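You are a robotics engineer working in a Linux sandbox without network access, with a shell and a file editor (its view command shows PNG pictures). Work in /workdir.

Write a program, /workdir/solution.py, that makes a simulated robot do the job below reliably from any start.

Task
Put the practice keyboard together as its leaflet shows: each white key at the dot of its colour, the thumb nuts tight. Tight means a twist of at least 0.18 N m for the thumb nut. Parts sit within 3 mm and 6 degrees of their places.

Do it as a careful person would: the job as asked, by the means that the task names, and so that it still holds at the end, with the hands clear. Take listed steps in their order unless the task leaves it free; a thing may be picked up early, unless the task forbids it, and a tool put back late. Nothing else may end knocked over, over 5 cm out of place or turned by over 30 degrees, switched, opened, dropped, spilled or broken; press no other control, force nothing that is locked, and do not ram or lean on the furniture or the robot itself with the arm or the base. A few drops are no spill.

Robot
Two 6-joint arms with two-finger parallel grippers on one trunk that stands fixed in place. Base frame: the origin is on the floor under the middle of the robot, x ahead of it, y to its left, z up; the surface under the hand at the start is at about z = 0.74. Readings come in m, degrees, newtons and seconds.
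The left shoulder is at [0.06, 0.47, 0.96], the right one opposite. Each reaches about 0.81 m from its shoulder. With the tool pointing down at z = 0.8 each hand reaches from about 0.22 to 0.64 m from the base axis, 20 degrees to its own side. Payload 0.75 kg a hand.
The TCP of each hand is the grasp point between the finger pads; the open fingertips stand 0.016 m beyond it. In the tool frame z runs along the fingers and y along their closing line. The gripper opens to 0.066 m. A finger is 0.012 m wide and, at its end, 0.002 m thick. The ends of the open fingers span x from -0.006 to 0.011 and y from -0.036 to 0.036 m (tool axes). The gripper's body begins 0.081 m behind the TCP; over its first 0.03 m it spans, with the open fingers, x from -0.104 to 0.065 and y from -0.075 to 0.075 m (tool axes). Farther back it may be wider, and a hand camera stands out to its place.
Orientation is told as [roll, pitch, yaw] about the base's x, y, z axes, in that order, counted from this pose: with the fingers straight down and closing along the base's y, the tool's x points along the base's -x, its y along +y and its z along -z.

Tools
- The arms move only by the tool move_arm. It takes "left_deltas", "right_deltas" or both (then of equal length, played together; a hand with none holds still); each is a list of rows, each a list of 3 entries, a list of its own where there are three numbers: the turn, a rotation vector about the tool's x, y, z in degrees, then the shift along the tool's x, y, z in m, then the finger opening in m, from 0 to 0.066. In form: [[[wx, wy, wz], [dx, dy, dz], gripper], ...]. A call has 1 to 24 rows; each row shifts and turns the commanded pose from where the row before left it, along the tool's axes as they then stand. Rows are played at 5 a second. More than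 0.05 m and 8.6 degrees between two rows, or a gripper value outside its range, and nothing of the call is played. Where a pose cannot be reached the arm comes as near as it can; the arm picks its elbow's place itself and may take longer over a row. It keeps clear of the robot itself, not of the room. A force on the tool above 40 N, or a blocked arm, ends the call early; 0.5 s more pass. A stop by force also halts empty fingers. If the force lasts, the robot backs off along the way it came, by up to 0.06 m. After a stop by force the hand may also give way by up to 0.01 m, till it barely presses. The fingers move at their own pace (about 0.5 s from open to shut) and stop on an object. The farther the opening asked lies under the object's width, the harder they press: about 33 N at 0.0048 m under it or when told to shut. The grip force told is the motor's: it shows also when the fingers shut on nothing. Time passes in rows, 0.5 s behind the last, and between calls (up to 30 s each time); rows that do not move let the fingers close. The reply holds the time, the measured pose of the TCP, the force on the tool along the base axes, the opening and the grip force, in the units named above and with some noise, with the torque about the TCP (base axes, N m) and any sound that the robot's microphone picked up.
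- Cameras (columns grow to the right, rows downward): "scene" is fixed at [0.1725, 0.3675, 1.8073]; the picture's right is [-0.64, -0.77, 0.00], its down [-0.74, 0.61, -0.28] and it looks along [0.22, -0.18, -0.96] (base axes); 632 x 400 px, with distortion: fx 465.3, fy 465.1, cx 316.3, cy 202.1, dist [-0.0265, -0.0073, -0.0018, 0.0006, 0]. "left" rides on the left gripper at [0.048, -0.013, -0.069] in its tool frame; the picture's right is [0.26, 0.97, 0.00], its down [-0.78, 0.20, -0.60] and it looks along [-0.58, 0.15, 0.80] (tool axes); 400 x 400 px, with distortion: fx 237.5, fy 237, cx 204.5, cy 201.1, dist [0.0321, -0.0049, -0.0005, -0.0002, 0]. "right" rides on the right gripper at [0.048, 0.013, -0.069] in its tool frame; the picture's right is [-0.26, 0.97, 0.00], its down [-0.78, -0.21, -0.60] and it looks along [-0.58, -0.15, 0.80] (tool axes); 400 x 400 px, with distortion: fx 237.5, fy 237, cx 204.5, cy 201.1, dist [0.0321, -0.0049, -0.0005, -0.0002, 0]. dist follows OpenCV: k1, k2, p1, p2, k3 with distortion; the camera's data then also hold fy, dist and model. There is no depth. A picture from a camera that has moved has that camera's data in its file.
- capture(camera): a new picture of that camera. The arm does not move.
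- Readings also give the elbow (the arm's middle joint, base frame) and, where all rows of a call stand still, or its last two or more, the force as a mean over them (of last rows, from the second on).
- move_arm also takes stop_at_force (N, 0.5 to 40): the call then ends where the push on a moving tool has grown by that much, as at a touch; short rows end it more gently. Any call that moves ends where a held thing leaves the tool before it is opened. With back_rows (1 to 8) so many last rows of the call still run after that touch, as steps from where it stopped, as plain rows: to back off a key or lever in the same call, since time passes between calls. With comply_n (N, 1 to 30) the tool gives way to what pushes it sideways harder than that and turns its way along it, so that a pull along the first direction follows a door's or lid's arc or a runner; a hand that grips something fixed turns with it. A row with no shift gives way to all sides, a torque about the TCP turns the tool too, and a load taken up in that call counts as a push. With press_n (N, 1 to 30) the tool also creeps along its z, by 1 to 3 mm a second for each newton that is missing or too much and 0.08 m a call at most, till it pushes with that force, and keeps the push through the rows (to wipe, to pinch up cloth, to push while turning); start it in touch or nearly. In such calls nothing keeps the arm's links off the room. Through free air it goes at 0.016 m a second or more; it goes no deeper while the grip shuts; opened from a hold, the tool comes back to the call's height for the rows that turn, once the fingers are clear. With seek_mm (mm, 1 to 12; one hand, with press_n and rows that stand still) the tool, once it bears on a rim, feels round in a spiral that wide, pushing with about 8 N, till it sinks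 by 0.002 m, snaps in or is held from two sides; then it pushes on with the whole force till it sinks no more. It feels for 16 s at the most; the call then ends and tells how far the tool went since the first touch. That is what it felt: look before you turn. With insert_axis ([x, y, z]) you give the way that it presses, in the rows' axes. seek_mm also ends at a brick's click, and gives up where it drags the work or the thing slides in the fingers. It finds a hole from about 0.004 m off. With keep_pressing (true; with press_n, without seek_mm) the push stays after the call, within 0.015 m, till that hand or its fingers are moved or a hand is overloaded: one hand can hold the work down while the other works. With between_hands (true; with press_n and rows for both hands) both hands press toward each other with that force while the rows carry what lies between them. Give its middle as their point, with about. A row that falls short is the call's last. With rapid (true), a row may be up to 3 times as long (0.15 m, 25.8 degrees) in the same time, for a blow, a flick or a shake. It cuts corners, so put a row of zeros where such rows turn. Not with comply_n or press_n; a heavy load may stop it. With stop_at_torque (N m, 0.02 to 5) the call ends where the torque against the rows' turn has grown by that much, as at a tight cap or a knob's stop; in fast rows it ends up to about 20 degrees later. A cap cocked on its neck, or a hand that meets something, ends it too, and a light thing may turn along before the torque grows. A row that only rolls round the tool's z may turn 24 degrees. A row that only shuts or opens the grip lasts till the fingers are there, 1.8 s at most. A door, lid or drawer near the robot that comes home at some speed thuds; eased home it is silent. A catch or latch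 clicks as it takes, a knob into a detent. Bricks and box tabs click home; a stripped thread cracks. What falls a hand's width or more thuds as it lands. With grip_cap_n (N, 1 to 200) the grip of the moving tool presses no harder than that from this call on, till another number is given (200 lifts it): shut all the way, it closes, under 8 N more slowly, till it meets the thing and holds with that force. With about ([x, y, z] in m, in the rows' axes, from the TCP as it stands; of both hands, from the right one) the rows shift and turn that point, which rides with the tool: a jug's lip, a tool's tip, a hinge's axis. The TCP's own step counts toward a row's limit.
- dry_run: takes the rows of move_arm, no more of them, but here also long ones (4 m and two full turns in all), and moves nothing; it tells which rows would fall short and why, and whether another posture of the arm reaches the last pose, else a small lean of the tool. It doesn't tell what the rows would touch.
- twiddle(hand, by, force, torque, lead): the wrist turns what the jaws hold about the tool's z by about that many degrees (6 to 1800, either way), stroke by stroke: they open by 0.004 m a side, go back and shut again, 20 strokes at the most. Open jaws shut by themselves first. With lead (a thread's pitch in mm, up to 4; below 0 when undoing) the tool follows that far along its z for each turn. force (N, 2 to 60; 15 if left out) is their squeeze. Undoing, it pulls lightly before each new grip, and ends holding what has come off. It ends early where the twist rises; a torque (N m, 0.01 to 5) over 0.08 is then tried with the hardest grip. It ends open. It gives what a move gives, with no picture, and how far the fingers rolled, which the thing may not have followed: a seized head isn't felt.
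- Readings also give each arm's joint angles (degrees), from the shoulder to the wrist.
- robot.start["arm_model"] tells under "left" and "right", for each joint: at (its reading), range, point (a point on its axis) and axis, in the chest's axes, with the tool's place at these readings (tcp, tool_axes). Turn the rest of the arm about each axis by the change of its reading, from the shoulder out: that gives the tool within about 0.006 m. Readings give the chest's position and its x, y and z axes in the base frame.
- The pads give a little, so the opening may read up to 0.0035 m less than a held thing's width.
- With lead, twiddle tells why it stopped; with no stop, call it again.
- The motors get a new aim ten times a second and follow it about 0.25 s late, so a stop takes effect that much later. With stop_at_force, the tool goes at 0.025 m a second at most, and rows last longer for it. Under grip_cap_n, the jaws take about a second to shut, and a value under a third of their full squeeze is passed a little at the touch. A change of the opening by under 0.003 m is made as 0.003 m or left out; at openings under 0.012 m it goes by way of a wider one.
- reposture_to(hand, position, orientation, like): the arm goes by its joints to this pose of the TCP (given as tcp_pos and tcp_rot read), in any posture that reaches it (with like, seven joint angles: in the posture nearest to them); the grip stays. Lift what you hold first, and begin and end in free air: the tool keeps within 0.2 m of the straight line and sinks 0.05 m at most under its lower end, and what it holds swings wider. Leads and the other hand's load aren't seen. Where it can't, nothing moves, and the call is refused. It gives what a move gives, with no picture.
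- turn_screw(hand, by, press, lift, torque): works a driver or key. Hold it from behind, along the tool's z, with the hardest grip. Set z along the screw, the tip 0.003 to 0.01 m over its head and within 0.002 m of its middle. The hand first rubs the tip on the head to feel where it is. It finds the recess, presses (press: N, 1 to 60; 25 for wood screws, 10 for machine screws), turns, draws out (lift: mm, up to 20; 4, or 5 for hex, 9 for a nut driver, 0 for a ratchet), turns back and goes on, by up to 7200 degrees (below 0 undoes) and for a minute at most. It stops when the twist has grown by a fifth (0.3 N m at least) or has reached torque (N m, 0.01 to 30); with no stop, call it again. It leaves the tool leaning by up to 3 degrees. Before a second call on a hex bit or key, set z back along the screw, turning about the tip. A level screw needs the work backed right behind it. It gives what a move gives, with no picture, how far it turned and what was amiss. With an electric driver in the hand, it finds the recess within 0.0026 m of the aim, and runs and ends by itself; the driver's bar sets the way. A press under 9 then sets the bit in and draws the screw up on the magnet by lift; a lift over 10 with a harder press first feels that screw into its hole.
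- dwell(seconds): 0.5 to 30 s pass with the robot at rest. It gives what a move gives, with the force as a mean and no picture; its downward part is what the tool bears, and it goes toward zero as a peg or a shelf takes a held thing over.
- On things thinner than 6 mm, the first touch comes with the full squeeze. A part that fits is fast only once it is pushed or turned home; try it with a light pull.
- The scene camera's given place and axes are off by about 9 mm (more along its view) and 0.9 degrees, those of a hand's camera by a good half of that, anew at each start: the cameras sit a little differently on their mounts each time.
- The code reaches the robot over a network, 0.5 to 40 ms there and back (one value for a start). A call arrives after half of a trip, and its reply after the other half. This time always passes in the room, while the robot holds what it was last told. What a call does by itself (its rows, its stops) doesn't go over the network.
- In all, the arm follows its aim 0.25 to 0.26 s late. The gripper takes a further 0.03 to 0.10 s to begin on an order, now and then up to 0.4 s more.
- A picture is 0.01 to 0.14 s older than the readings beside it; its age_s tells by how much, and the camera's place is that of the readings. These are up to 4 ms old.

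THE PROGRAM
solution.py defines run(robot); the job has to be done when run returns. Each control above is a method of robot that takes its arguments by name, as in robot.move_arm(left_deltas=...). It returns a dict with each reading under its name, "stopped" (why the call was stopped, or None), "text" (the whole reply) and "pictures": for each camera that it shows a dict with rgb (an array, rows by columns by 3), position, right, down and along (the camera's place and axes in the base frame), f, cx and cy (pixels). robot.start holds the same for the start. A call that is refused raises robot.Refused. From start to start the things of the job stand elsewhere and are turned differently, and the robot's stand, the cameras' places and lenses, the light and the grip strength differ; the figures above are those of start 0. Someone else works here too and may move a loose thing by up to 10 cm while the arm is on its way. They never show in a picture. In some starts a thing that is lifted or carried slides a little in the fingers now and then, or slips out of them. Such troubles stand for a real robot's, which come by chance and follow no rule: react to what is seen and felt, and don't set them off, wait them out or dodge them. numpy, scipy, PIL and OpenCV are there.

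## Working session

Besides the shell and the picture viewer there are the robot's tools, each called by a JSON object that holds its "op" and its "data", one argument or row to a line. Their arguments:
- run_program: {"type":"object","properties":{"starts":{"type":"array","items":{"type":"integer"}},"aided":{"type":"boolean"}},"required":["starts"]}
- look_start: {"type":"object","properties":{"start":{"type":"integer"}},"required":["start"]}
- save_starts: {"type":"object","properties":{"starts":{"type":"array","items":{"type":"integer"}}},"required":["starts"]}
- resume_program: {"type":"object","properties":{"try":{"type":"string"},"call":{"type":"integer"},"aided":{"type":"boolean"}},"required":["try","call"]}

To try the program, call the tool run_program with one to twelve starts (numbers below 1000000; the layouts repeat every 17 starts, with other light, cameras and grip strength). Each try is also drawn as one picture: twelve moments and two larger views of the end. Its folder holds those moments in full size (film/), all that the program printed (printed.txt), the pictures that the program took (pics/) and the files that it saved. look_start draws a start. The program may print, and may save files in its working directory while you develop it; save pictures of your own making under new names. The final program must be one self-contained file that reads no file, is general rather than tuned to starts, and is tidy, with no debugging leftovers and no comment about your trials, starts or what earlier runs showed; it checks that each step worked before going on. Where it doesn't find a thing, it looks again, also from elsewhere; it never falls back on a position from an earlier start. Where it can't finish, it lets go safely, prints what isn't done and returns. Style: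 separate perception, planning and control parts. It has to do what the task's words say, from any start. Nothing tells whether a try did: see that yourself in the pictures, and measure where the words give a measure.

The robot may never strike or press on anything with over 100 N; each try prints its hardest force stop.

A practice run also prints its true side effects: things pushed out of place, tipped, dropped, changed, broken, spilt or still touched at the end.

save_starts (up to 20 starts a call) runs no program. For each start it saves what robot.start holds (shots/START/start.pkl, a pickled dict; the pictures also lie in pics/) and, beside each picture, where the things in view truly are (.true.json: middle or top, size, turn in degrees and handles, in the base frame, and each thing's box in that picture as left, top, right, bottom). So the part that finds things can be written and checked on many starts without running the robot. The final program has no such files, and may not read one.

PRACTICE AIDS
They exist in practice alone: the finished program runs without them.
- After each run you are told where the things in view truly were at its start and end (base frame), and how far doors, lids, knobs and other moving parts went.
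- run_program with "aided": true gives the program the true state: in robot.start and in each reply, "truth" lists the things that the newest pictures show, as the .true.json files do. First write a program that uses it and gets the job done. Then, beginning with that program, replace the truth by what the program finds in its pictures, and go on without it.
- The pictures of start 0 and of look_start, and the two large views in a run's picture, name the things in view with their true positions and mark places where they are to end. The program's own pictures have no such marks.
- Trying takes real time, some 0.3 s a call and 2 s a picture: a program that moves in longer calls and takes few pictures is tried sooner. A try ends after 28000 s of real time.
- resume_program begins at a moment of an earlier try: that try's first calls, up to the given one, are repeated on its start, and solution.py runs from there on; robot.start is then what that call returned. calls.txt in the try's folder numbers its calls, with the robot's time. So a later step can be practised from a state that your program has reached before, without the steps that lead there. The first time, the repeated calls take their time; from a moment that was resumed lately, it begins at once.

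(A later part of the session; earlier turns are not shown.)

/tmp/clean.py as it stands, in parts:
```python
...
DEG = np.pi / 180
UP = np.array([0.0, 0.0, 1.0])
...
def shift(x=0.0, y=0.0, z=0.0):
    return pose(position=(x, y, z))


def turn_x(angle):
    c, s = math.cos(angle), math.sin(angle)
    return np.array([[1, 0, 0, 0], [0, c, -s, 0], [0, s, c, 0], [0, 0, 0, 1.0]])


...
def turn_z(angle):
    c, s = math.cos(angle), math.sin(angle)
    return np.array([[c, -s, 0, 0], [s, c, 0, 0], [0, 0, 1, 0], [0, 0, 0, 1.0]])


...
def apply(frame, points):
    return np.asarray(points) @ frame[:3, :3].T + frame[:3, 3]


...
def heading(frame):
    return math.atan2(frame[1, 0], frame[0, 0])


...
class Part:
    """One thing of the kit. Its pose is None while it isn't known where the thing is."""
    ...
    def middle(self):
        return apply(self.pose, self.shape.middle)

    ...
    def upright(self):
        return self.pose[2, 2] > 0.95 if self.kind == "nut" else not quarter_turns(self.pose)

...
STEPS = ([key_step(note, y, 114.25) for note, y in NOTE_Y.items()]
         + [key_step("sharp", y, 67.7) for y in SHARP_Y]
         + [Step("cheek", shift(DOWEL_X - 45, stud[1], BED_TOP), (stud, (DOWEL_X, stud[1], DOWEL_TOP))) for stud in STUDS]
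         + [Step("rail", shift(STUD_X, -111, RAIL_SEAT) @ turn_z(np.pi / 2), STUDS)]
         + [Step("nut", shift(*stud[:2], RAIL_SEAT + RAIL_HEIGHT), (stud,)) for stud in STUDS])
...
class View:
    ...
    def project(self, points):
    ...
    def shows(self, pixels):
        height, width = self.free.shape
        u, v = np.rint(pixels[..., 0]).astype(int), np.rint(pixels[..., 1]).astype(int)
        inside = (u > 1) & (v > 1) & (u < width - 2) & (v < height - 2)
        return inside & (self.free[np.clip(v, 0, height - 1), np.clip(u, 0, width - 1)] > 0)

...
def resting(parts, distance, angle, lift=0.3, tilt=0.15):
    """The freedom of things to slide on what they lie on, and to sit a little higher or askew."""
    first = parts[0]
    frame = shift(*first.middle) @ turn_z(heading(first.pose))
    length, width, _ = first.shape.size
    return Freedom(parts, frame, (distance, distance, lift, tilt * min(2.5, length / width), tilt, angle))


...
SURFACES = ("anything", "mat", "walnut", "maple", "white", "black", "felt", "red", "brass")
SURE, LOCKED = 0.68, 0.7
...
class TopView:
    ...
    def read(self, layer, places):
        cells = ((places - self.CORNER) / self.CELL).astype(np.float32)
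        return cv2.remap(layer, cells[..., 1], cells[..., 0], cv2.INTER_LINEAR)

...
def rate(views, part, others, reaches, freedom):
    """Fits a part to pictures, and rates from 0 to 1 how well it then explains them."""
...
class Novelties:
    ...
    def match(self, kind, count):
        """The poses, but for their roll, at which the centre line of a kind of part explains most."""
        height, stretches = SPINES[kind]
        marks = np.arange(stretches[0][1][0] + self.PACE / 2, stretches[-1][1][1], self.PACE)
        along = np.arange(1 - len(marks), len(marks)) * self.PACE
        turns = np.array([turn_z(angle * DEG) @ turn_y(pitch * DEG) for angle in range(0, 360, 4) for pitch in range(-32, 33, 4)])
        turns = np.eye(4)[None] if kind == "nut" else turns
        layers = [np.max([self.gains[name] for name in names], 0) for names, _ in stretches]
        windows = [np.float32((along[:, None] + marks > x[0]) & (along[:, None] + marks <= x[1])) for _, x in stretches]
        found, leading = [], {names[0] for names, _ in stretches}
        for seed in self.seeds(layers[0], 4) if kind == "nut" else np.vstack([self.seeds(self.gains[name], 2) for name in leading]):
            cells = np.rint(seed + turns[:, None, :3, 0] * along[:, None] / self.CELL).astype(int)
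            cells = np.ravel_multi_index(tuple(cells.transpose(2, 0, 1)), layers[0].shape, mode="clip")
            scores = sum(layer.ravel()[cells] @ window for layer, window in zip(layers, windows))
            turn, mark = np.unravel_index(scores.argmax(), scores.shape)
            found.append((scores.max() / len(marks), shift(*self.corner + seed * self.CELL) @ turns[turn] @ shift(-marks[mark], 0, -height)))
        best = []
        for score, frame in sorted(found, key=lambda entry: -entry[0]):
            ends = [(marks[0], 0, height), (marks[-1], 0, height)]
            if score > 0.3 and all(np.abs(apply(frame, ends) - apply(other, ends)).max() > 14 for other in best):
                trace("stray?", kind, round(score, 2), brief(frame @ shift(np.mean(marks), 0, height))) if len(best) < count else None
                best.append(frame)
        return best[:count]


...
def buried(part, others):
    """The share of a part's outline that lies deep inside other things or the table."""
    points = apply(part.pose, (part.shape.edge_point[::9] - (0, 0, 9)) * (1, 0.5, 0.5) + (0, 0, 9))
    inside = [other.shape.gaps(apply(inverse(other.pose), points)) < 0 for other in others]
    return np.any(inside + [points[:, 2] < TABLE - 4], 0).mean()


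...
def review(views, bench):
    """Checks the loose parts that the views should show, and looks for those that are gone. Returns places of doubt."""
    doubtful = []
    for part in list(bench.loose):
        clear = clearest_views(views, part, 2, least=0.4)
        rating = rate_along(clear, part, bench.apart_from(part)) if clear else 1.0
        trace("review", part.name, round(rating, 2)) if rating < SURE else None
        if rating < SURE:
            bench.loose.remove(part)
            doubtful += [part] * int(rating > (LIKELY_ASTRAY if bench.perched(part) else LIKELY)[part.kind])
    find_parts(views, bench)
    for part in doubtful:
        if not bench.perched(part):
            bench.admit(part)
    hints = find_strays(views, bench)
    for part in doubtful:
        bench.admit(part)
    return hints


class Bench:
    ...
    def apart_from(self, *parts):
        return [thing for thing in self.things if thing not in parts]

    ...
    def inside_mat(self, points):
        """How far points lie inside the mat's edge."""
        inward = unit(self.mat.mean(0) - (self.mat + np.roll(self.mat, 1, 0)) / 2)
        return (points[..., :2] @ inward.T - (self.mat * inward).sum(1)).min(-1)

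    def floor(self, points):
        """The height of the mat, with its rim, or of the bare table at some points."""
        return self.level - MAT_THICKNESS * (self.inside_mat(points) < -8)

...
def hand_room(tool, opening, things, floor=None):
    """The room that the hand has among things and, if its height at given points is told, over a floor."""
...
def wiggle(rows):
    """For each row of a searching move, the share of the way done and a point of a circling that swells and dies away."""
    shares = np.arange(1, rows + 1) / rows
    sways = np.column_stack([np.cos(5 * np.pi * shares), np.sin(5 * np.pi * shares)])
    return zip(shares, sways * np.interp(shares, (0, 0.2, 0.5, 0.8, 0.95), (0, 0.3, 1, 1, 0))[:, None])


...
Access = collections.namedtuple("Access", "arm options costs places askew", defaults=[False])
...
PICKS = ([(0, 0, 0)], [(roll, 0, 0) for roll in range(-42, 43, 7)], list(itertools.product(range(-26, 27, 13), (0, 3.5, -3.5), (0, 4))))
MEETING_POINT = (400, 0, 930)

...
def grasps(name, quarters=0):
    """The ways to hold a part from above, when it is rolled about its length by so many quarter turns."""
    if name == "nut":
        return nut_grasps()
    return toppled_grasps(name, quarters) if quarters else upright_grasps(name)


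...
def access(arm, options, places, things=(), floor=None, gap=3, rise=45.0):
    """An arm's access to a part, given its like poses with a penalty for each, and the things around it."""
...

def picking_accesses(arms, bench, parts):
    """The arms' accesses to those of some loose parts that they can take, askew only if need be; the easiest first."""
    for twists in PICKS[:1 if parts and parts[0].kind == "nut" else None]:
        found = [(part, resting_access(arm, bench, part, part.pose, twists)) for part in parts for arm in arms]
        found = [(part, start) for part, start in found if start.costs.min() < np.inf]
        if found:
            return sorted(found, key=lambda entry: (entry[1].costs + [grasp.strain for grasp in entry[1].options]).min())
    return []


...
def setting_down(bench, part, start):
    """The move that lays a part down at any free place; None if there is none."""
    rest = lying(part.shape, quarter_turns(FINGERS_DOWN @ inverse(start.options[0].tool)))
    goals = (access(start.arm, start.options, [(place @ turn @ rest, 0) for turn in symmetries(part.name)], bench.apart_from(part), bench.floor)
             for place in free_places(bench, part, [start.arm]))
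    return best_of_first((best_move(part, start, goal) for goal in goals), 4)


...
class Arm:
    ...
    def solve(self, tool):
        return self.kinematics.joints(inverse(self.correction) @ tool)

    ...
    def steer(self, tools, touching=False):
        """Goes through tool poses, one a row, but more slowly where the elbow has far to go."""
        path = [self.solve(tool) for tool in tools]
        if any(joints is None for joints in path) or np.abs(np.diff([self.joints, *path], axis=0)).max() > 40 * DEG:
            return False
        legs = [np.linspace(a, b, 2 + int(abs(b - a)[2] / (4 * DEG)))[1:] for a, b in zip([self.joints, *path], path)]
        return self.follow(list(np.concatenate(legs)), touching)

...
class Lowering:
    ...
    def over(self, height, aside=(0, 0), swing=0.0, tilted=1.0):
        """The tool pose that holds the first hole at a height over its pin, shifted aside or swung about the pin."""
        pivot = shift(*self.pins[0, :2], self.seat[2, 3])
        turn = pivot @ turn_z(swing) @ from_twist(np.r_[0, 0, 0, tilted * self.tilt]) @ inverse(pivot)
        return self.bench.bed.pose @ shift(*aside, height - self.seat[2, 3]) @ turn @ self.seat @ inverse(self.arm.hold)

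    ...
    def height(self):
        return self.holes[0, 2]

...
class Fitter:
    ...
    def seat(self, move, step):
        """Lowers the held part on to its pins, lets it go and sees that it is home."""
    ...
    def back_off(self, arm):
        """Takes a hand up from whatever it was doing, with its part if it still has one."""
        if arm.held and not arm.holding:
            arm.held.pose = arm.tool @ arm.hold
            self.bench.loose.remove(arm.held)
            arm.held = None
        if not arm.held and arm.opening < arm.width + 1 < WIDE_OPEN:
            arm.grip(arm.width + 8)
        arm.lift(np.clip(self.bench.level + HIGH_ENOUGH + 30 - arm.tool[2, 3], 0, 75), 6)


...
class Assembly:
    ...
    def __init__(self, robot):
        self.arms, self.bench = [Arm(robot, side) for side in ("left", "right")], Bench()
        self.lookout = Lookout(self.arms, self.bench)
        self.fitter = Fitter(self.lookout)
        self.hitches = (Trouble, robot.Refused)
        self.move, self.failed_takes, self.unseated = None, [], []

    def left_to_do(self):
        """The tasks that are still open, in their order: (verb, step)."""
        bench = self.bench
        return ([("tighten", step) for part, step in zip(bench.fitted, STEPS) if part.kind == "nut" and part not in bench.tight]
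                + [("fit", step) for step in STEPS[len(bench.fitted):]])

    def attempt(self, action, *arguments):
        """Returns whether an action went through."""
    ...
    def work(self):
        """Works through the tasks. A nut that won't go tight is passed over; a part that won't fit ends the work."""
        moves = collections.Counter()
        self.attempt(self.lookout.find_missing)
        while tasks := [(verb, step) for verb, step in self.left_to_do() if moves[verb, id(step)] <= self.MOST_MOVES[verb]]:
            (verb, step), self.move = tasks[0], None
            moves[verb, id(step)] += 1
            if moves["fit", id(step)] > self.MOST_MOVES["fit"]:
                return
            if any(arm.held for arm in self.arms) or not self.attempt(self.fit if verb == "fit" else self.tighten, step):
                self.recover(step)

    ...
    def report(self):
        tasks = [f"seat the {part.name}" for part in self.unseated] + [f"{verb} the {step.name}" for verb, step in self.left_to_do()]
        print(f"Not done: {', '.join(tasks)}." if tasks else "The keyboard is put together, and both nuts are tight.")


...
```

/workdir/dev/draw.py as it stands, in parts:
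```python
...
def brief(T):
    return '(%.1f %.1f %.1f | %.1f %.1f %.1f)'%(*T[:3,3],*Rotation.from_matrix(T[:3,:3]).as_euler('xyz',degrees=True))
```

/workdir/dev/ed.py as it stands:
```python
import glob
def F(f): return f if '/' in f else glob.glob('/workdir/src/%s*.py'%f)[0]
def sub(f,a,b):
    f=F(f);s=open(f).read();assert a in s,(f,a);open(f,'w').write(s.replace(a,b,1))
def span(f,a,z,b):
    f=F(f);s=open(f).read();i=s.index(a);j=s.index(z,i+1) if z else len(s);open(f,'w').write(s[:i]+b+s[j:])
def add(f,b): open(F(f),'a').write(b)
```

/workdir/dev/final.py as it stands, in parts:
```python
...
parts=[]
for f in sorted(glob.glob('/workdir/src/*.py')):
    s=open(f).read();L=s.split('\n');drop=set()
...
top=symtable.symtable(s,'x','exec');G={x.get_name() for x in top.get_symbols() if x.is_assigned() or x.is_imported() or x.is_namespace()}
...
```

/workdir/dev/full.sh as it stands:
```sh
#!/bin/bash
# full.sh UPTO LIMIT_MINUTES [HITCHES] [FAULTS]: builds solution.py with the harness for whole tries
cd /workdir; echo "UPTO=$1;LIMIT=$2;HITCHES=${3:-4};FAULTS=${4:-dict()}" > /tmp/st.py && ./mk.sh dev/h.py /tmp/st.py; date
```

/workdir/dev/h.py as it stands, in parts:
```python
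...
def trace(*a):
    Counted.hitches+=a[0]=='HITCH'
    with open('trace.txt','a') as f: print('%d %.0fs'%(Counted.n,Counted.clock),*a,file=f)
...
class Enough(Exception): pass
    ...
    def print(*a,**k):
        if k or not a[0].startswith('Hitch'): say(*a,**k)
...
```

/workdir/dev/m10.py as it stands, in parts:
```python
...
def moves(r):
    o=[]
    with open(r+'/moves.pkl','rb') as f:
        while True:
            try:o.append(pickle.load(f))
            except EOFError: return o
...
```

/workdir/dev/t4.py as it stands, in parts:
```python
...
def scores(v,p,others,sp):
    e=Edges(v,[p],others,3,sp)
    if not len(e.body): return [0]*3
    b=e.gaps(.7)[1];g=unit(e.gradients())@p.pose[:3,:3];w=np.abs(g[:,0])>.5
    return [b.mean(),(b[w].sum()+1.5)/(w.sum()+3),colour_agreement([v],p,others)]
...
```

```bash
cd /workdir; python3 - <<'E'
import sys;sys.path.insert(0,'dev')
from ed import *
sub('46','''                trace("stray?", kind, round(score, 2), brief(frame @ shift(np.mean(marks), 0, height))) if len(best) < count else None
''','')
sub('46','''        trace("review", part.name, round(rating, 2)) if rating < SURE else None
        if rating < SURE:
''','''        if rating < SURE:
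            trace("review", part.name, round(rating, 2))
''')
E
python3 dev/final.py /tmp/before.py | grep -v '^long'
cat > dev/wrap.py <<'E'
import glob,tokenize,io,re
W=120
def once(s):
    L=s.split('\n');toks=list(tokenize.generate_tokens(io.StringIO(s).readline));st=[];C={}
    for k,t in enumerate(toks):
        if t.string in ')]}' and t.type==tokenize.OP: st.pop()
        r,c=t.start
        if st and r<=len(L) and len(L[r-1])>W and not L[r-1].strip().startswith('trace') and toks[k-1].end[0]==r and toks[k-1].type!=tokenize.NL:
            p=None
            if t.string=='for': p=0
            elif toks[k-1].string==',' and not re.search(r'for [\w, ()]*$',re.sub(r'for .* in ','',L[r-1][:c])): p=1
            elif t.string in('if','else','and','or'): p=2
            elif t.string in('+','-','@','*','/') and L[r-1][c-1]==' ' and L[r-1][c+1]==' ': p=3 if t.string in '+-' else 5
            if p is not None:
                a,b=L[r-1][:c].rstrip(),' '*st[-1]+L[r-1][c:]
                if len(a)<=W and len(b)<=W: C.setdefault(r,[]).append((3*len(st)+p+abs(len(a)-len(b))/60+st[-1]/30,a,b))
        if t.string in '([{' and t.type==tokenize.OP: st.append(t.end[1])
    for r in sorted(C,reverse=True):
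        sc,a,b=min(C[r])
        if sc<9.3: L[r-1:r]=[a,b];print(a+'\n'+b)
    return '\n'.join(L)
for f in sorted(glob.glob('/workdir/src/*.py')):
    s=once(open(f).read());open(f,'w').write(s)
E
python3 dev/wrap.py > /tmp/wrapped.txt; wc -l /tmp/wrapped.txt; cat /tmp/wrapped.txt | sed 's/^ \{12,\}/            ~/' ; echo =======; awk 'length>120 && !/^ *trace/ {print FILENAME": "$0}' src/*.py | sed 's/src\///'
```

```text
2803 lines
114 /tmp/wrapped.txt
         + [Step("cheek", shift(DOWEL_X - 45, stud[1], BED_TOP), (stud, (DOWEL_X, stud[1], DOWEL_TOP)))
            ~for stud in STUDS]
        solids += [rod("steel", STUD_X, y, 2.6, (BED_TOP, SHANK_TOP)),
            ~rod("steel", STUD_X, y, 2.9, (SHANK_TOP, STUD_TOP))]
        return joints if (room > np.array([2, 1.2, 18, 2, 2, 1.5])
            ~+ margin * np.array([1, 1, 2, 1, 1, 1])).all() else None
        supports[body] = Support(belief.sum() / max(len(belief), 1), len(belief),
            ~(belief @ crosswise + 1.8) / (crosswise.sum() + 3))
    found = np.vstack([np.zeros((0, 3))]
            ~+ [np.c_[edges.body, edges.gaps(0.7)[1], edges.crosswise()] for edges in outlines])
        return np.full(keep.sum(),
            ~index), shape.edge_solid[keep], shape.edge_line[keep], local[keep], pixel[keep], normal
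            ~corners = np.array([c for z in np.linspace(*span, 16)
            ~for c in itertools.product(*finger_slice(z, opening, side))])
        matches = [match for marks in MARKS[kind] if wanted()
            ~for match in top.match(marks, 2 * len(wanted()) + 3, bench.on_offer)]
    propped = [shift(z=4) @ middle @ turn_x(roll * DEG) @ inverse(middle)
            ~for roll in (0, 18, -18) if sample.kind != "nut"]
        rated.append((rate(views, part, others, reaches, resting([part], doubt, doubt / 2, lift=1.2, tilt=0.3)),
            ~part.pose))
    for along, reaches, doubt in [(0, (6, 3), 3), (0, (12, 6, 3), 12)] + [(along, (6, 3), 3)
            ~for along in (6, -6, 12, -12)]:
        beside = np.all([first_hits(view, [key] + others, pixels + aside)[2] < 0
            ~for aside in ((2, 2), (2, -2), (-2, 2), (-2, -2))], 0)
        improve([edges for edges in outlines if len(edges.body)],
            ~freedoms + [slack(view, (), 0.7, 0.2) for view in views], width)
    odds = [(1 + tint_misfit(tints, np.array(material), np.array(0.15)) / 8) ** -5.5
            ~/ float(TINT_SPREAD[material].prod())
            ~rating = rate(clear, part, others, reaches,
            ~resting([part], 6, 4, lift=6, tilt=4)) if len(clear) > 1 else 0.0
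            ~found.append((scores.max() / len(marks),
            ~shift(*self.corner + seed * self.CELL) @ turns[turn] @ shift(-marks[mark], 0, -height)))
        for seed in self.seeds(layers[0], 4) if kind == "nut" else np.vstack([self.seeds(self.gains[name], 2)
            ~for name in leading]):
        turns = np.array([turn_z(angle * DEG) @ turn_y(pitch * DEG)
            ~for angle in range(0, 360, 4) for pitch in range(-32, 33, 4)])
        self.gains = {name: np.pad(total[1:-1, 1:-1, 1:-1, index], 1, constant_values=-2)
            ~for index, name in enumerate(SURFACES)}
    explained = np.where(surface,
            ~odds[np.arange(len(odds)), surface] + 0.6 * dark * odds[:, SURFACES.index("black")], 0.7)
          "cheek": (18, [(("walnut",), (0, 210))]), "rail": (8, [(("red",), (0, 222))]),
          "nut": (8, [(("brass", "white"), (-12, 12))])}
        cells = cells * top.CELL + top.CORNER if len(cells) > 999 else apply(self.bed.pose,
            ~self.bed.shape.corners)[:, :2]
            ~yield Stroke(60 / len(run) + np.mean([entry[2] for entry in run]) / 2 + grasp.awkwardness,
            ~arm, grasp, run[0][0], angle)
            ~move = move or cheapest(move for nut in choice if not nut.upright
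            ~for arm in arms for move in tumbles(arm, bench, nut))
        options = [Grasp(inverse(part.pose) @ spot @ turn_x(roll * DEG) @ tool_at(-14, -4, lean, turn),
            ~0, abs(roll) / 20 + (lean < 0), 0.0)
    gaps = {part: room(apply(part.pose, part.shape.edge_point[::8]), wanted)
            ~for part in bench.loose if part.name != wanted[0].name}
            ~goals = [(place @ shift(*-part.middle[:2], 0.5 - part.lowest) @ part.pose,
            ~math.acos(0.999 * part.pose[2, 2]) / (6 * DEG))
            ~held = [Part("nut", tool_at(0, 0, new_lean, np.pi) @ inverse(options[index].tool))
            ~for new_lean in NUT_LEANS]
        tools = [shift(*apply(nut.pose, knurl)) @ turn_z(bearing) @ tool_at(0, -3.8, lean, np.pi)
            ~for bearing in bearings]
    places = [place @ turn_z(angle * DEG) for place in itertools.islice(free_places(bench, nut, [arm]), 0, 12, 3)
            ~for angle in range(0, 360, 45)]
        moves += [Move(cost + grasp.strain - side * wrist_of(meeting @ grasp.tool)[1] / 40,
            ~start.arm, part, grasp, place, meeting, False)
    ledges = [thing.pose @ shift(x, 0, RAIL_HEIGHT)
            ~for thing in bench.fitted if thing.kind == "rail" for x in (90, 132)]
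    return setting_down(bench, arm.held,
            ~Access(arm, [taken.grasp], np.zeros(1), [taken.start])) or taken._replace(goal=taken.start)
    goals = (access(start.arm, start.options, [(place @ turn @ rest, 0) for turn in symmetries(part.name)],
            ~bench.apart_from(part), bench.floor)
            ~return sorted(found,
            ~key=lambda entry: (entry[1].costs + [grasp.strain for grasp in entry[1].options]).min())
    return access(arm, grasps(part.name, quarters), places, bench.apart_from(part),
            ~bench.floor, 3 + askew)._replace(askew=askew)
    places = [(place @ turn @ side_up @ turn_x(roll * DEG) @ shift(0, aside, up) @ inverse(side_up),
            ~abs(roll) / 10 + (abs(aside) + up) / 2)
    return [Grasp(inverse(rest) @ tool_at(shape.middle[0] + x, tip, lean, turn),
            ~width, ((x - 12) / 40) ** 2 + abs(lean) / 40, 0.0)
        found.append(Grasp(tool_at(x, tip, lean, np.pi * (side > 0)), width,
            ~((x - shape.middle[0]) / 60) ** 2, awkwardness))
            ~"rail": ((30, 55, 75, 111, 147, 167, 192), 23.8, 4)}.get(name,
            ~((68, 84, 136, 148, 193), 13, 8))
PICKS = ([(0, 0, 0)], [(roll, 0, 0) for roll in range(-42, 43, 7)],
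         list(itertools.product(range(-26, 27, 13), (0, 3.5, -3.5), (0, 4))))
    USUAL = np.array([(0, 0.16, 0), (-1.51, 0.33, 0.85), (-0.26, 0.36, 0),
            ~(-0.39, 0.14, 0), (-0.16, 0.2, 0), (0, 0.18, 0)])
        fit_edges(views, [bench.bed] + stand_ins,
            ~[slack(view) for view in views] + plays + [bench.sliding(stand_ins, 1.0)], [part], (8, 3), 7)
        support = fit_edges([view], landmarks + [part], freedoms,
            ~[] if stand_ins else bench.fitted, (5, 3), 6 if stand_ins else 4)
        for portion in (points[:, 2] < -60, (points[:, 2] > -75) & (points[:, 1] > 0),
            ~(points[:, 2] > -75) & (points[:, 1] < 0)):
            ~rating = rate([view], seen, bench.apart_from(part), (7, 3),
            ~resting([seen], 1.0, 0.8, lift=1.5, tilt=0.5))
        flat = [part for part in bench.loose if part.pose[2, 2] > 0.997
            ~and abs(apply(part.pose, part.shape.middle * (1, 0, 0))[2] - bench.level) < 4]
        part.pose = shift(*part.middle[:2],
            ~level) @ turn_z(heading(part.pose)) @ shift(*-apply(rest, part.shape.middle)[:2]) @ rest
        if seen and arm.solve(tool) is not None and hand_room(tool, arm.width, self.bench.apart_from(part),
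            ~self.bench.floor) > -3:
        part.pose = min((part.pose @ turn for turn in symmetries(part.name)),
            ~key=lambda like: np.abs(like - move.start).sum())
        rooms = [hand_room(self.over(height, tilted=0), self.arm.width + 5, self.bench.apart_from(self.part))
            ~for height in heights]
        self.tilt = np.cross(self.span,
            ~UP) * max(0.0, 1.2 * self.first_depth + self.span[2]) / max(self.span @ self.span, 1)
        twist = reading - np.median([0.05]
            ~+ [read for angle, read in self.running if abs(angle - self.angle) < 40 * DEG])
        tasks = [f"seat the {part.name}"
            ~for part in self.unseated] + [f"{verb} the {step.name}" for verb, step in self.left_to_do()]
            ~if any(arm.held
            ~for arm in self.arms) or not self.attempt(self.fit if verb == "fit" else self.tighten, step):
        while tasks := [(verb, step)
            ~for verb, step in self.left_to_do() if moves[verb, id(step)] <= self.MOST_MOVES[verb]]:
        return ([("tighten", step)
            ~for part, step in zip(bench.fitted, STEPS) if part.kind == "nut" and part not in bench.tight]
=======
22_kit.py:         """Whether this is a nut that lies on neither of its faces. It mirrors the room then, and its turn is hard to see."""
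40_fit.py:     """The share of a body's visible outline that was found, its number of points, and the share of those across the body."""
45_find.py:         weight = view.shows(pixels) * (body == 0) * (solid == np.arange(len(probes)) // 24) * np.interp(facing, (0.2, 0.7), (0, 1))
45_find.py:     """The share of white round a key's head: much of it means that the head is only a piece of some larger white thing."""
45_find.py:     """Brass looks much like wood, but a nut stands out all round from what is behind it, and its top is plain. From 0 to 1."""
45_find.py:     rim = cv2.convexHull(np.float32(view.project(apply(nut.pose, np.vstack([13 * ring + UP * z for z in (4, 13.5)])))))[:, 0]
45_find.py:     """Fits and rates a part that the other hand, at a tool pose, holds up; where that leaves a doubt, also from beside it."""
45_find.py:     """Which of these like things lies at a level frame, and how: flat, on another of its sides or propped up. (rating, part)"""
45_find.py:     """Sets the place of a close view of the bed, which may have been nudged by some mm. The hand's load goes with the view."""
46_stray.py:     """For every other pixel: how much better each of SURFACES explains it than what should be there, and that thing's distance."""
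46_stray.py:     """The space over the mat in cells: for each of SURFACES, how much the views speak for an unknown thing of it there."""
50_plan.py:     """For each row of a searching move, the share of the way done and a point of a circling that swells and dies away."""
55_grasp.py:     """Yields moves that lay a part down where one of the arms can take it on to its seat. A nut may stand on the rail."""
55_grasp.py:     """The move that brings one of some parts to the step's seat, or else to a place from which one can. None if there is none."""
55_grasp.py:     """Moves that hold a part out to the other hand, the best first. A toppled part is rolled half way to its next side."""
55_grasp.py:         meeting = shift(*MEETING_POINT) @ turn_z(facing) @ turn_x((now - np.sign(now) / 2) * np.pi / 2) @ shift(*-part.shape.middle)
55_grasp.py:     """Two moves by which a part goes from hand to hand, to be rolled toward upright or to come within reach; or None."""
55_grasp.py:     """Yields moves that take an overturned nut, best by its rim, and set it down up to a quarter turn nearer to upright."""
55_grasp.py:     """The move that takes away the nearest other loose part within a distance of some wanted ones; None if there is none."""
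55_grasp.py:     """Yields ways to push a part: a level frame at the spot that is pushed, and the poses that the part goes through."""
55_grasp.py:         if buried(pushed, others) > buried(part, others) or bench.inside_mat(pushed.middle) < min(10, bench.inside_mat(part.middle)):
75_look.py:         """Measures, from two sides, a part that was let go over its seat. Returns how far it is off; infinite if unseen."""
80_skills.py:         """Circles the part on the pin that holds it up. A soft arm gives way sideways as it presses, which is made up for."""
80_skills.py:             arm.steer([self.over(start + (end - start) * share, (0, 0), clear_of_neighbour * share + reach * sway[1], 1 - share)
80_skills.py:         return width + 2 * max((9, 7, 5, 4, 3), key=lambda gap: min(gap, hand_room(tool, width + 2 * gap, others, lambda points: self.bench.floor(points) - 5)))
85_screw.py:         """Turns the nut clockwise. Returns the twist on it: what is read beyond the friction that the wrist has there."""
85_screw.py:         """Grips the nut, turns it as far as the arm goes or till it holds, and goes back. Returns the greatest twist on it.
85_screw.py:         Pads that slip round a tight nut catch on its ribs, so a stiff nut is felt in short steps from one rib to the next.
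```

```bash
cd /workdir; cat >> dev/ed.py <<'E'
import re
def ws(f,a,b):
    f=F(f);s=open(f).read();p='.*?'.join(r'\s+'.join(map(re.escape,x.split())) for x in a.split('…'));m=re.search(p,s,re.S);assert m and len(m.group())<700,(f,a);open(f,'w').write(s[:m.start()]+b+s[m.end():])
E
python3 - <<'E'
import sys;sys.path.insert(0,'dev')
from ed import *
ws('30','return joints if (room > … else None','''wanted = np.array([2, 1.2, 18, 2, 2, 1.5]) + margin * np.array([1, 1, 2, 1, 1, 1])
        return joints if (room > wanted).all() else None''')
ws('40','return np.full(keep.sum(), index), … normal','''owner = np.full(keep.sum(), index)
        return owner, shape.edge_solid[keep], shape.edge_line[keep], local[keep], pixel[keep], normal''')
ws('45','for along, reaches, doubt in [(0, (6, 3), 3) … part.pose))','''farther = [(along, (6, 3), 3) for along in (6, -6, 12, -12)]
    for along, reaches, doubt in [(0, (6, 3), 3), (0, (12, 6, 3), 12)] + farther:
        part.pose = start @ shift(along)
        freedom = resting([part], doubt, doubt / 2, lift=1.2, tilt=0.3)
        rated.append((rate(views, part, others, reaches, freedom), part.pose))''')
ws('46','rating = rate(clear, part, others, reaches, … else 0.0','''freedom = resting([part], 6, 4, lift=6, tilt=4)
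            rating = rate(clear, part, others, reaches, freedom) if len(clear) > 1 else 0.0''')
ws('46','found, leading = [], … for name in leading]):','''if kind == "nut":
            seeds = self.seeds(layers[0], 4)
        else:
            seeds = np.vstack([self.seeds(self.gains[name], 2) for name in {names[0] for names, _ in stretches}])
        found = []
        for seed in seeds:''')
ws('46','found.append((scores.max() / len(marks), … -height)))','''frame = shift(*self.corner + seed * self.CELL) @ turns[turn] @ shift(-marks[mark], 0, -height)
            found.append((scores.max() / len(marks), frame))''')
ws('46','explained = np.where(surface, … 0.7)','''in_shadow = 0.6 * dark * odds[:, SURFACES.index("black")]
    explained = np.where(surface, odds[np.arange(len(odds)), surface] + in_shadow, 0.7)''')
ws('48','cells = cells * top.CELL + top.CORNER if … (cells)))','''bed_corners = apply(self.bed.pose, self.bed.shape.corners)[:, :2]
        points = cells * top.CELL + top.CORNER if len(cells) > 999 else bed_corners
        self.mat = cv2.boxPoints(cv2.minAreaRect(np.float32(points)))''')
ws('55','return setting_down(bench, arm.held, … taken.start)\n','''move = setting_down(bench, arm.held, Access(arm, [taken.grasp], np.zeros(1), [taken.start]))
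    return move or taken._replace(goal=taken.start)''')
ws('55','return sorted(found, key=lambda entry: (entry[1].costs … .min())','return sorted(found, key=lambda entry: least_cost(entry[1]))')
ws('55','def picking_accesses(','''def least_cost(start):
    return (start.costs + [grasp.strain for grasp in start.options]).min()


def picking_accesses(''')
ws('55','return access(arm, grasps(part.name, quarters), places, … askew=askew)','''found = access(arm, grasps(part.name, quarters), places, bench.apart_from(part), bench.floor, 3 + askew)
    return found._replace(askew=askew)''')
ws('55','places, width, tip = {"sharp" … 13, 8))','places, width, tip = HOLDS[Part(name).kind]')
ws('55','MEETING_POINT = (400','''# For each kind of long part: the places along it where it may be held, its width there and the fingertips' height.
HOLDS = {"key": ((68, 84, 136, 148, 193), 13, 8), "sharp": ((15, 36, 99, 145), 12.5, 9),
         "cheek": ((70, 88, 108, 130, 140, 161), 24.8, 25), "rail": ((30, 55, 75, 111, 147, 167, 192), 23.8, 4)}
MEETING_POINT = (400''')
ws('75','for portion in (points[:, 2] < -60 … < 0)):','''fingers = points[:, 2] > -75
        for portion in (points[:, 2] < -60, fingers & (points[:, 1] > 0), fingers & (points[:, 1] < 0)):''')
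ws('80','part.pose = shift(*part.middle[:2], level) … @ rest','''place = shift(*part.middle[:2], level) @ turn_z(heading(part.pose))
        part.pose = place @ shift(*-apply(rest, part.shape.middle)[:2]) @ rest''')
ws('80','if seen and arm.solve(tool) is not None … > -3:','''clear = hand_room(tool, arm.width, self.bench.apart_from(part), self.bench.floor)
        if seen and arm.solve(tool) is not None and clear > -3:''')
ws('80','self.tilt = np.cross(self.span, … self.span, 1)','''rise = max(0.0, 1.2 * self.first_depth + self.span[2])
        self.tilt = np.cross(self.span, UP) * rise / max(self.span @ self.span, 1)''')
ws('85','twist = reading - np.median([0.05] … DEG])','''friction = [0.05] + [read for angle, read in self.running if abs(angle - self.angle) < 40 * DEG]
        twist = reading - np.median(friction)''')
ws('90','tasks = [f"seat the … left_to_do()]','''tasks = [f"seat the {part.name}" for part in self.unseated]
        tasks += [f"{verb} the {step.name}" for verb, step in self.left_to_do()]''')
ws('90','if any(arm.held for arm … step):','''action = self.fit if verb == "fit" else self.tighten
            if any(arm.held for arm in self.arms) or not self.attempt(action, step):''')
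ws('90','while tasks := … [verb]]:','''while tasks := [(verb, step) for verb, step in self.left_to_do()
                        if moves[verb, id(step)] <= self.MOST_MOVES[verb]]:''')
ws('90','return ([("tighten", step) … fitted):]])','''slack_nuts = [step for part, step in zip(bench.fitted, STEPS) if part.kind == "nut" and part not in bench.tight]
        return [("tighten", step) for step in slack_nuts] + [("fit", step) for step in STEPS[len(bench.fitted):]]''')
# docstrings and the rest
ws('22','"""Whether this is a nut … see."""','"""Whether this is a nut that lies on neither face. It mirrors the room then, and its turn is hard to see."""')
ws('40','"""The share of a body\'s visible … body."""','"""The share of a body\'s visible outline that was found, its number of points, and the share found across it."""')
ws('45','weight = view.shows(pixels) * (body == 0) … (0, 1))','''visible = view.shows(pixels) & (body == 0) & (solid == np.arange(len(probes)) // 24)
        weight = visible * np.interp(facing, (0.2, 0.7), (0, 1))''')
ws('45','"""The share of white round … thing."""','"""The share of white round a key\'s head: much of it means that the head is a piece of some larger white thing."""')
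ws('45','"""Brass looks much … 1."""','"""Brass looks much like wood, but a nut stands out all round, and its top is plain. From 0 to 1."""')
ws('45','rim = cv2.convexHull(np.float32(view.project(apply(nut.pose, … [:, 0]','''knurl = apply(nut.pose, np.vstack([13 * ring + UP * z for z in (4, 13.5)]))
    rim = cv2.convexHull(np.float32(view.project(knurl)))[:, 0]''')
ws('45','"""Fits and rates a part that the other … it."""','"""Fits and rates a part that the other hand holds up; where that leaves a doubt, also from beside it."""')
ws('45','"""Which of these like things … part)"""','"""Which of these like things lies at a level frame, and how: flat, on its side or propped up. (rating, part)"""')
ws('45','"""Sets the place of a close view … view."""','"""Sets the place of a close view, with its hand\'s load, by the bed, which may have been nudged by some mm."""')
ws('46','"""For every other pixel … distance."""','"""For every other pixel: how much better each of SURFACES explains it than what should be there, and its depth."""')
ws('46','"""The space over the mat … there."""','"""The space over the mat in cells: for each of SURFACES, how much the views speak for a new thing of it there."""')
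ws('50','and a point of a circling that swells and dies away','and a point of a circling that swells and fades')
ws('55','"""Yields moves that lay a part down where … rail."""','"""Yields moves that lay a part down where an arm can take it on to its seat. A nut may stand on the rail."""')
ws('55','"""The move that brings one of some … none."""','"""The move that brings one of some parts to the step\'s seat, or else to a place from which one can; or None."""')
ws('55','"""Moves that hold a part out … side."""','"""Moves that hold a part out to the other hand, the best first. A toppled one is rolled half way on."""')
ws('55','meeting = shift(*MEETING_POINT) … middle)','''roll = turn_x((now - np.sign(now) / 2) * np.pi / 2)
        meeting = shift(*MEETING_POINT) @ turn_z(facing) @ roll @ shift(*-part.shape.middle)''')
ws('55','"""Two moves by which … None."""','"""Two moves by which a part goes from hand to hand, to be rolled toward upright or come within reach; or None."""')
ws('55','"""Yields moves that take an overturned … upright."""','"""Yields moves that take an overturned nut, best by its rim, and set it down nearer to upright."""')
ws('55','"""The move that takes away … none."""','"""The move that takes away the nearest other loose part within a distance of some wanted ones; or None."""')
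ws('55','"""Yields ways to push a part: … through."""','"""Yields ways to push a part: a level frame at the spot that is pushed, and the poses that it goes through."""')
ws('55','if buried(pushed, others) > … part.middle)):','''off_the_mat = bench.inside_mat(pushed.middle) < min(10, bench.inside_mat(part.middle))
        if off_the_mat or buried(pushed, others) > buried(part, others):''')
ws('75','"""Measures, from two sides … unseen."""','"""Measures from two sides how far a part that was let go is off its seat; infinite if it isn\'t seen."""')
ws('80','"""Circles the part on the pin … for."""','"""Circles the part on the pin that holds it up, and makes up for the arm giving way sideways as it presses."""')
ws('80','arm.steer([self.over(start + (end - start) * share … wiggle(22)], True)','''swings = [(share, clear_of_neighbour * share + reach * sway[1]) for share, sway in wiggle(22)]
            arm.steer([self.over(start + (end - start) * share, (0, 0), swing, 1 - share)
                       for share, swing in swings], True)''')
ws('80','others = self.bench.apart_from(part) return width + 2 * max( … - 5)))','''def leeway(gap):
            outside = hand_room(tool, width + 2 * gap, others, lambda points: self.bench.floor(points) - 5)
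            return min(gap, outside)

        others = self.bench.apart_from(part)
        return width + 2 * max((9, 7, 5, 4, 3), key=leeway)''')
ws('85','"""Turns the nut clockwise. … there."""','"""Turns the nut clockwise. Returns the twist on it: what is read beyond the wrist\'s own friction there."""')
ws('85','"""Grips the nut, turns … the next.','''"""Grips the nut, turns it as far as the arm goes or till it holds, and goes back. Returns the greatest twist.

        Pads that slip round a tight nut catch on its ribs, so a stiff nut is felt in short steps from rib to rib.''')
ws('90','self.hitches = (Trouble, robot.Refused)','self.hitches = (Trouble, robot.Refused, cv2.error, ValueError)')
E
python3 dev/final.py
```

```text
2875 lines
```

```bash
cd /workdir; python3 - <<'E'
import sys;sys.path.insert(0,'dev')
from ed import *
sub('80','''            self.bench.loose.remove(arm.held)
''','''            self.bench.loose = [part for part in self.bench.loose if part is not arm.held]
''')
E
python3 dev/final.py; cd dev; timeout 500 python3 sv.py 035_start235 2>&1 | tail -8 | cut -c1-200; cd ..; df -h . | tail -1; du -sh runs; cp -r src old/src_ctx11b; dev/full.sh 99 100 10
```

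```text
2875 lines
035_start235 (487.9 18.1 751.6 | 0.0 0.0 3.0) [] [0.37 0.34 0.33 0.08 0.1  0.08] 53
/dev/vda        252G  8.4G   73G  11% /
6.9G	runs
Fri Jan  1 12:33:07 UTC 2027
```

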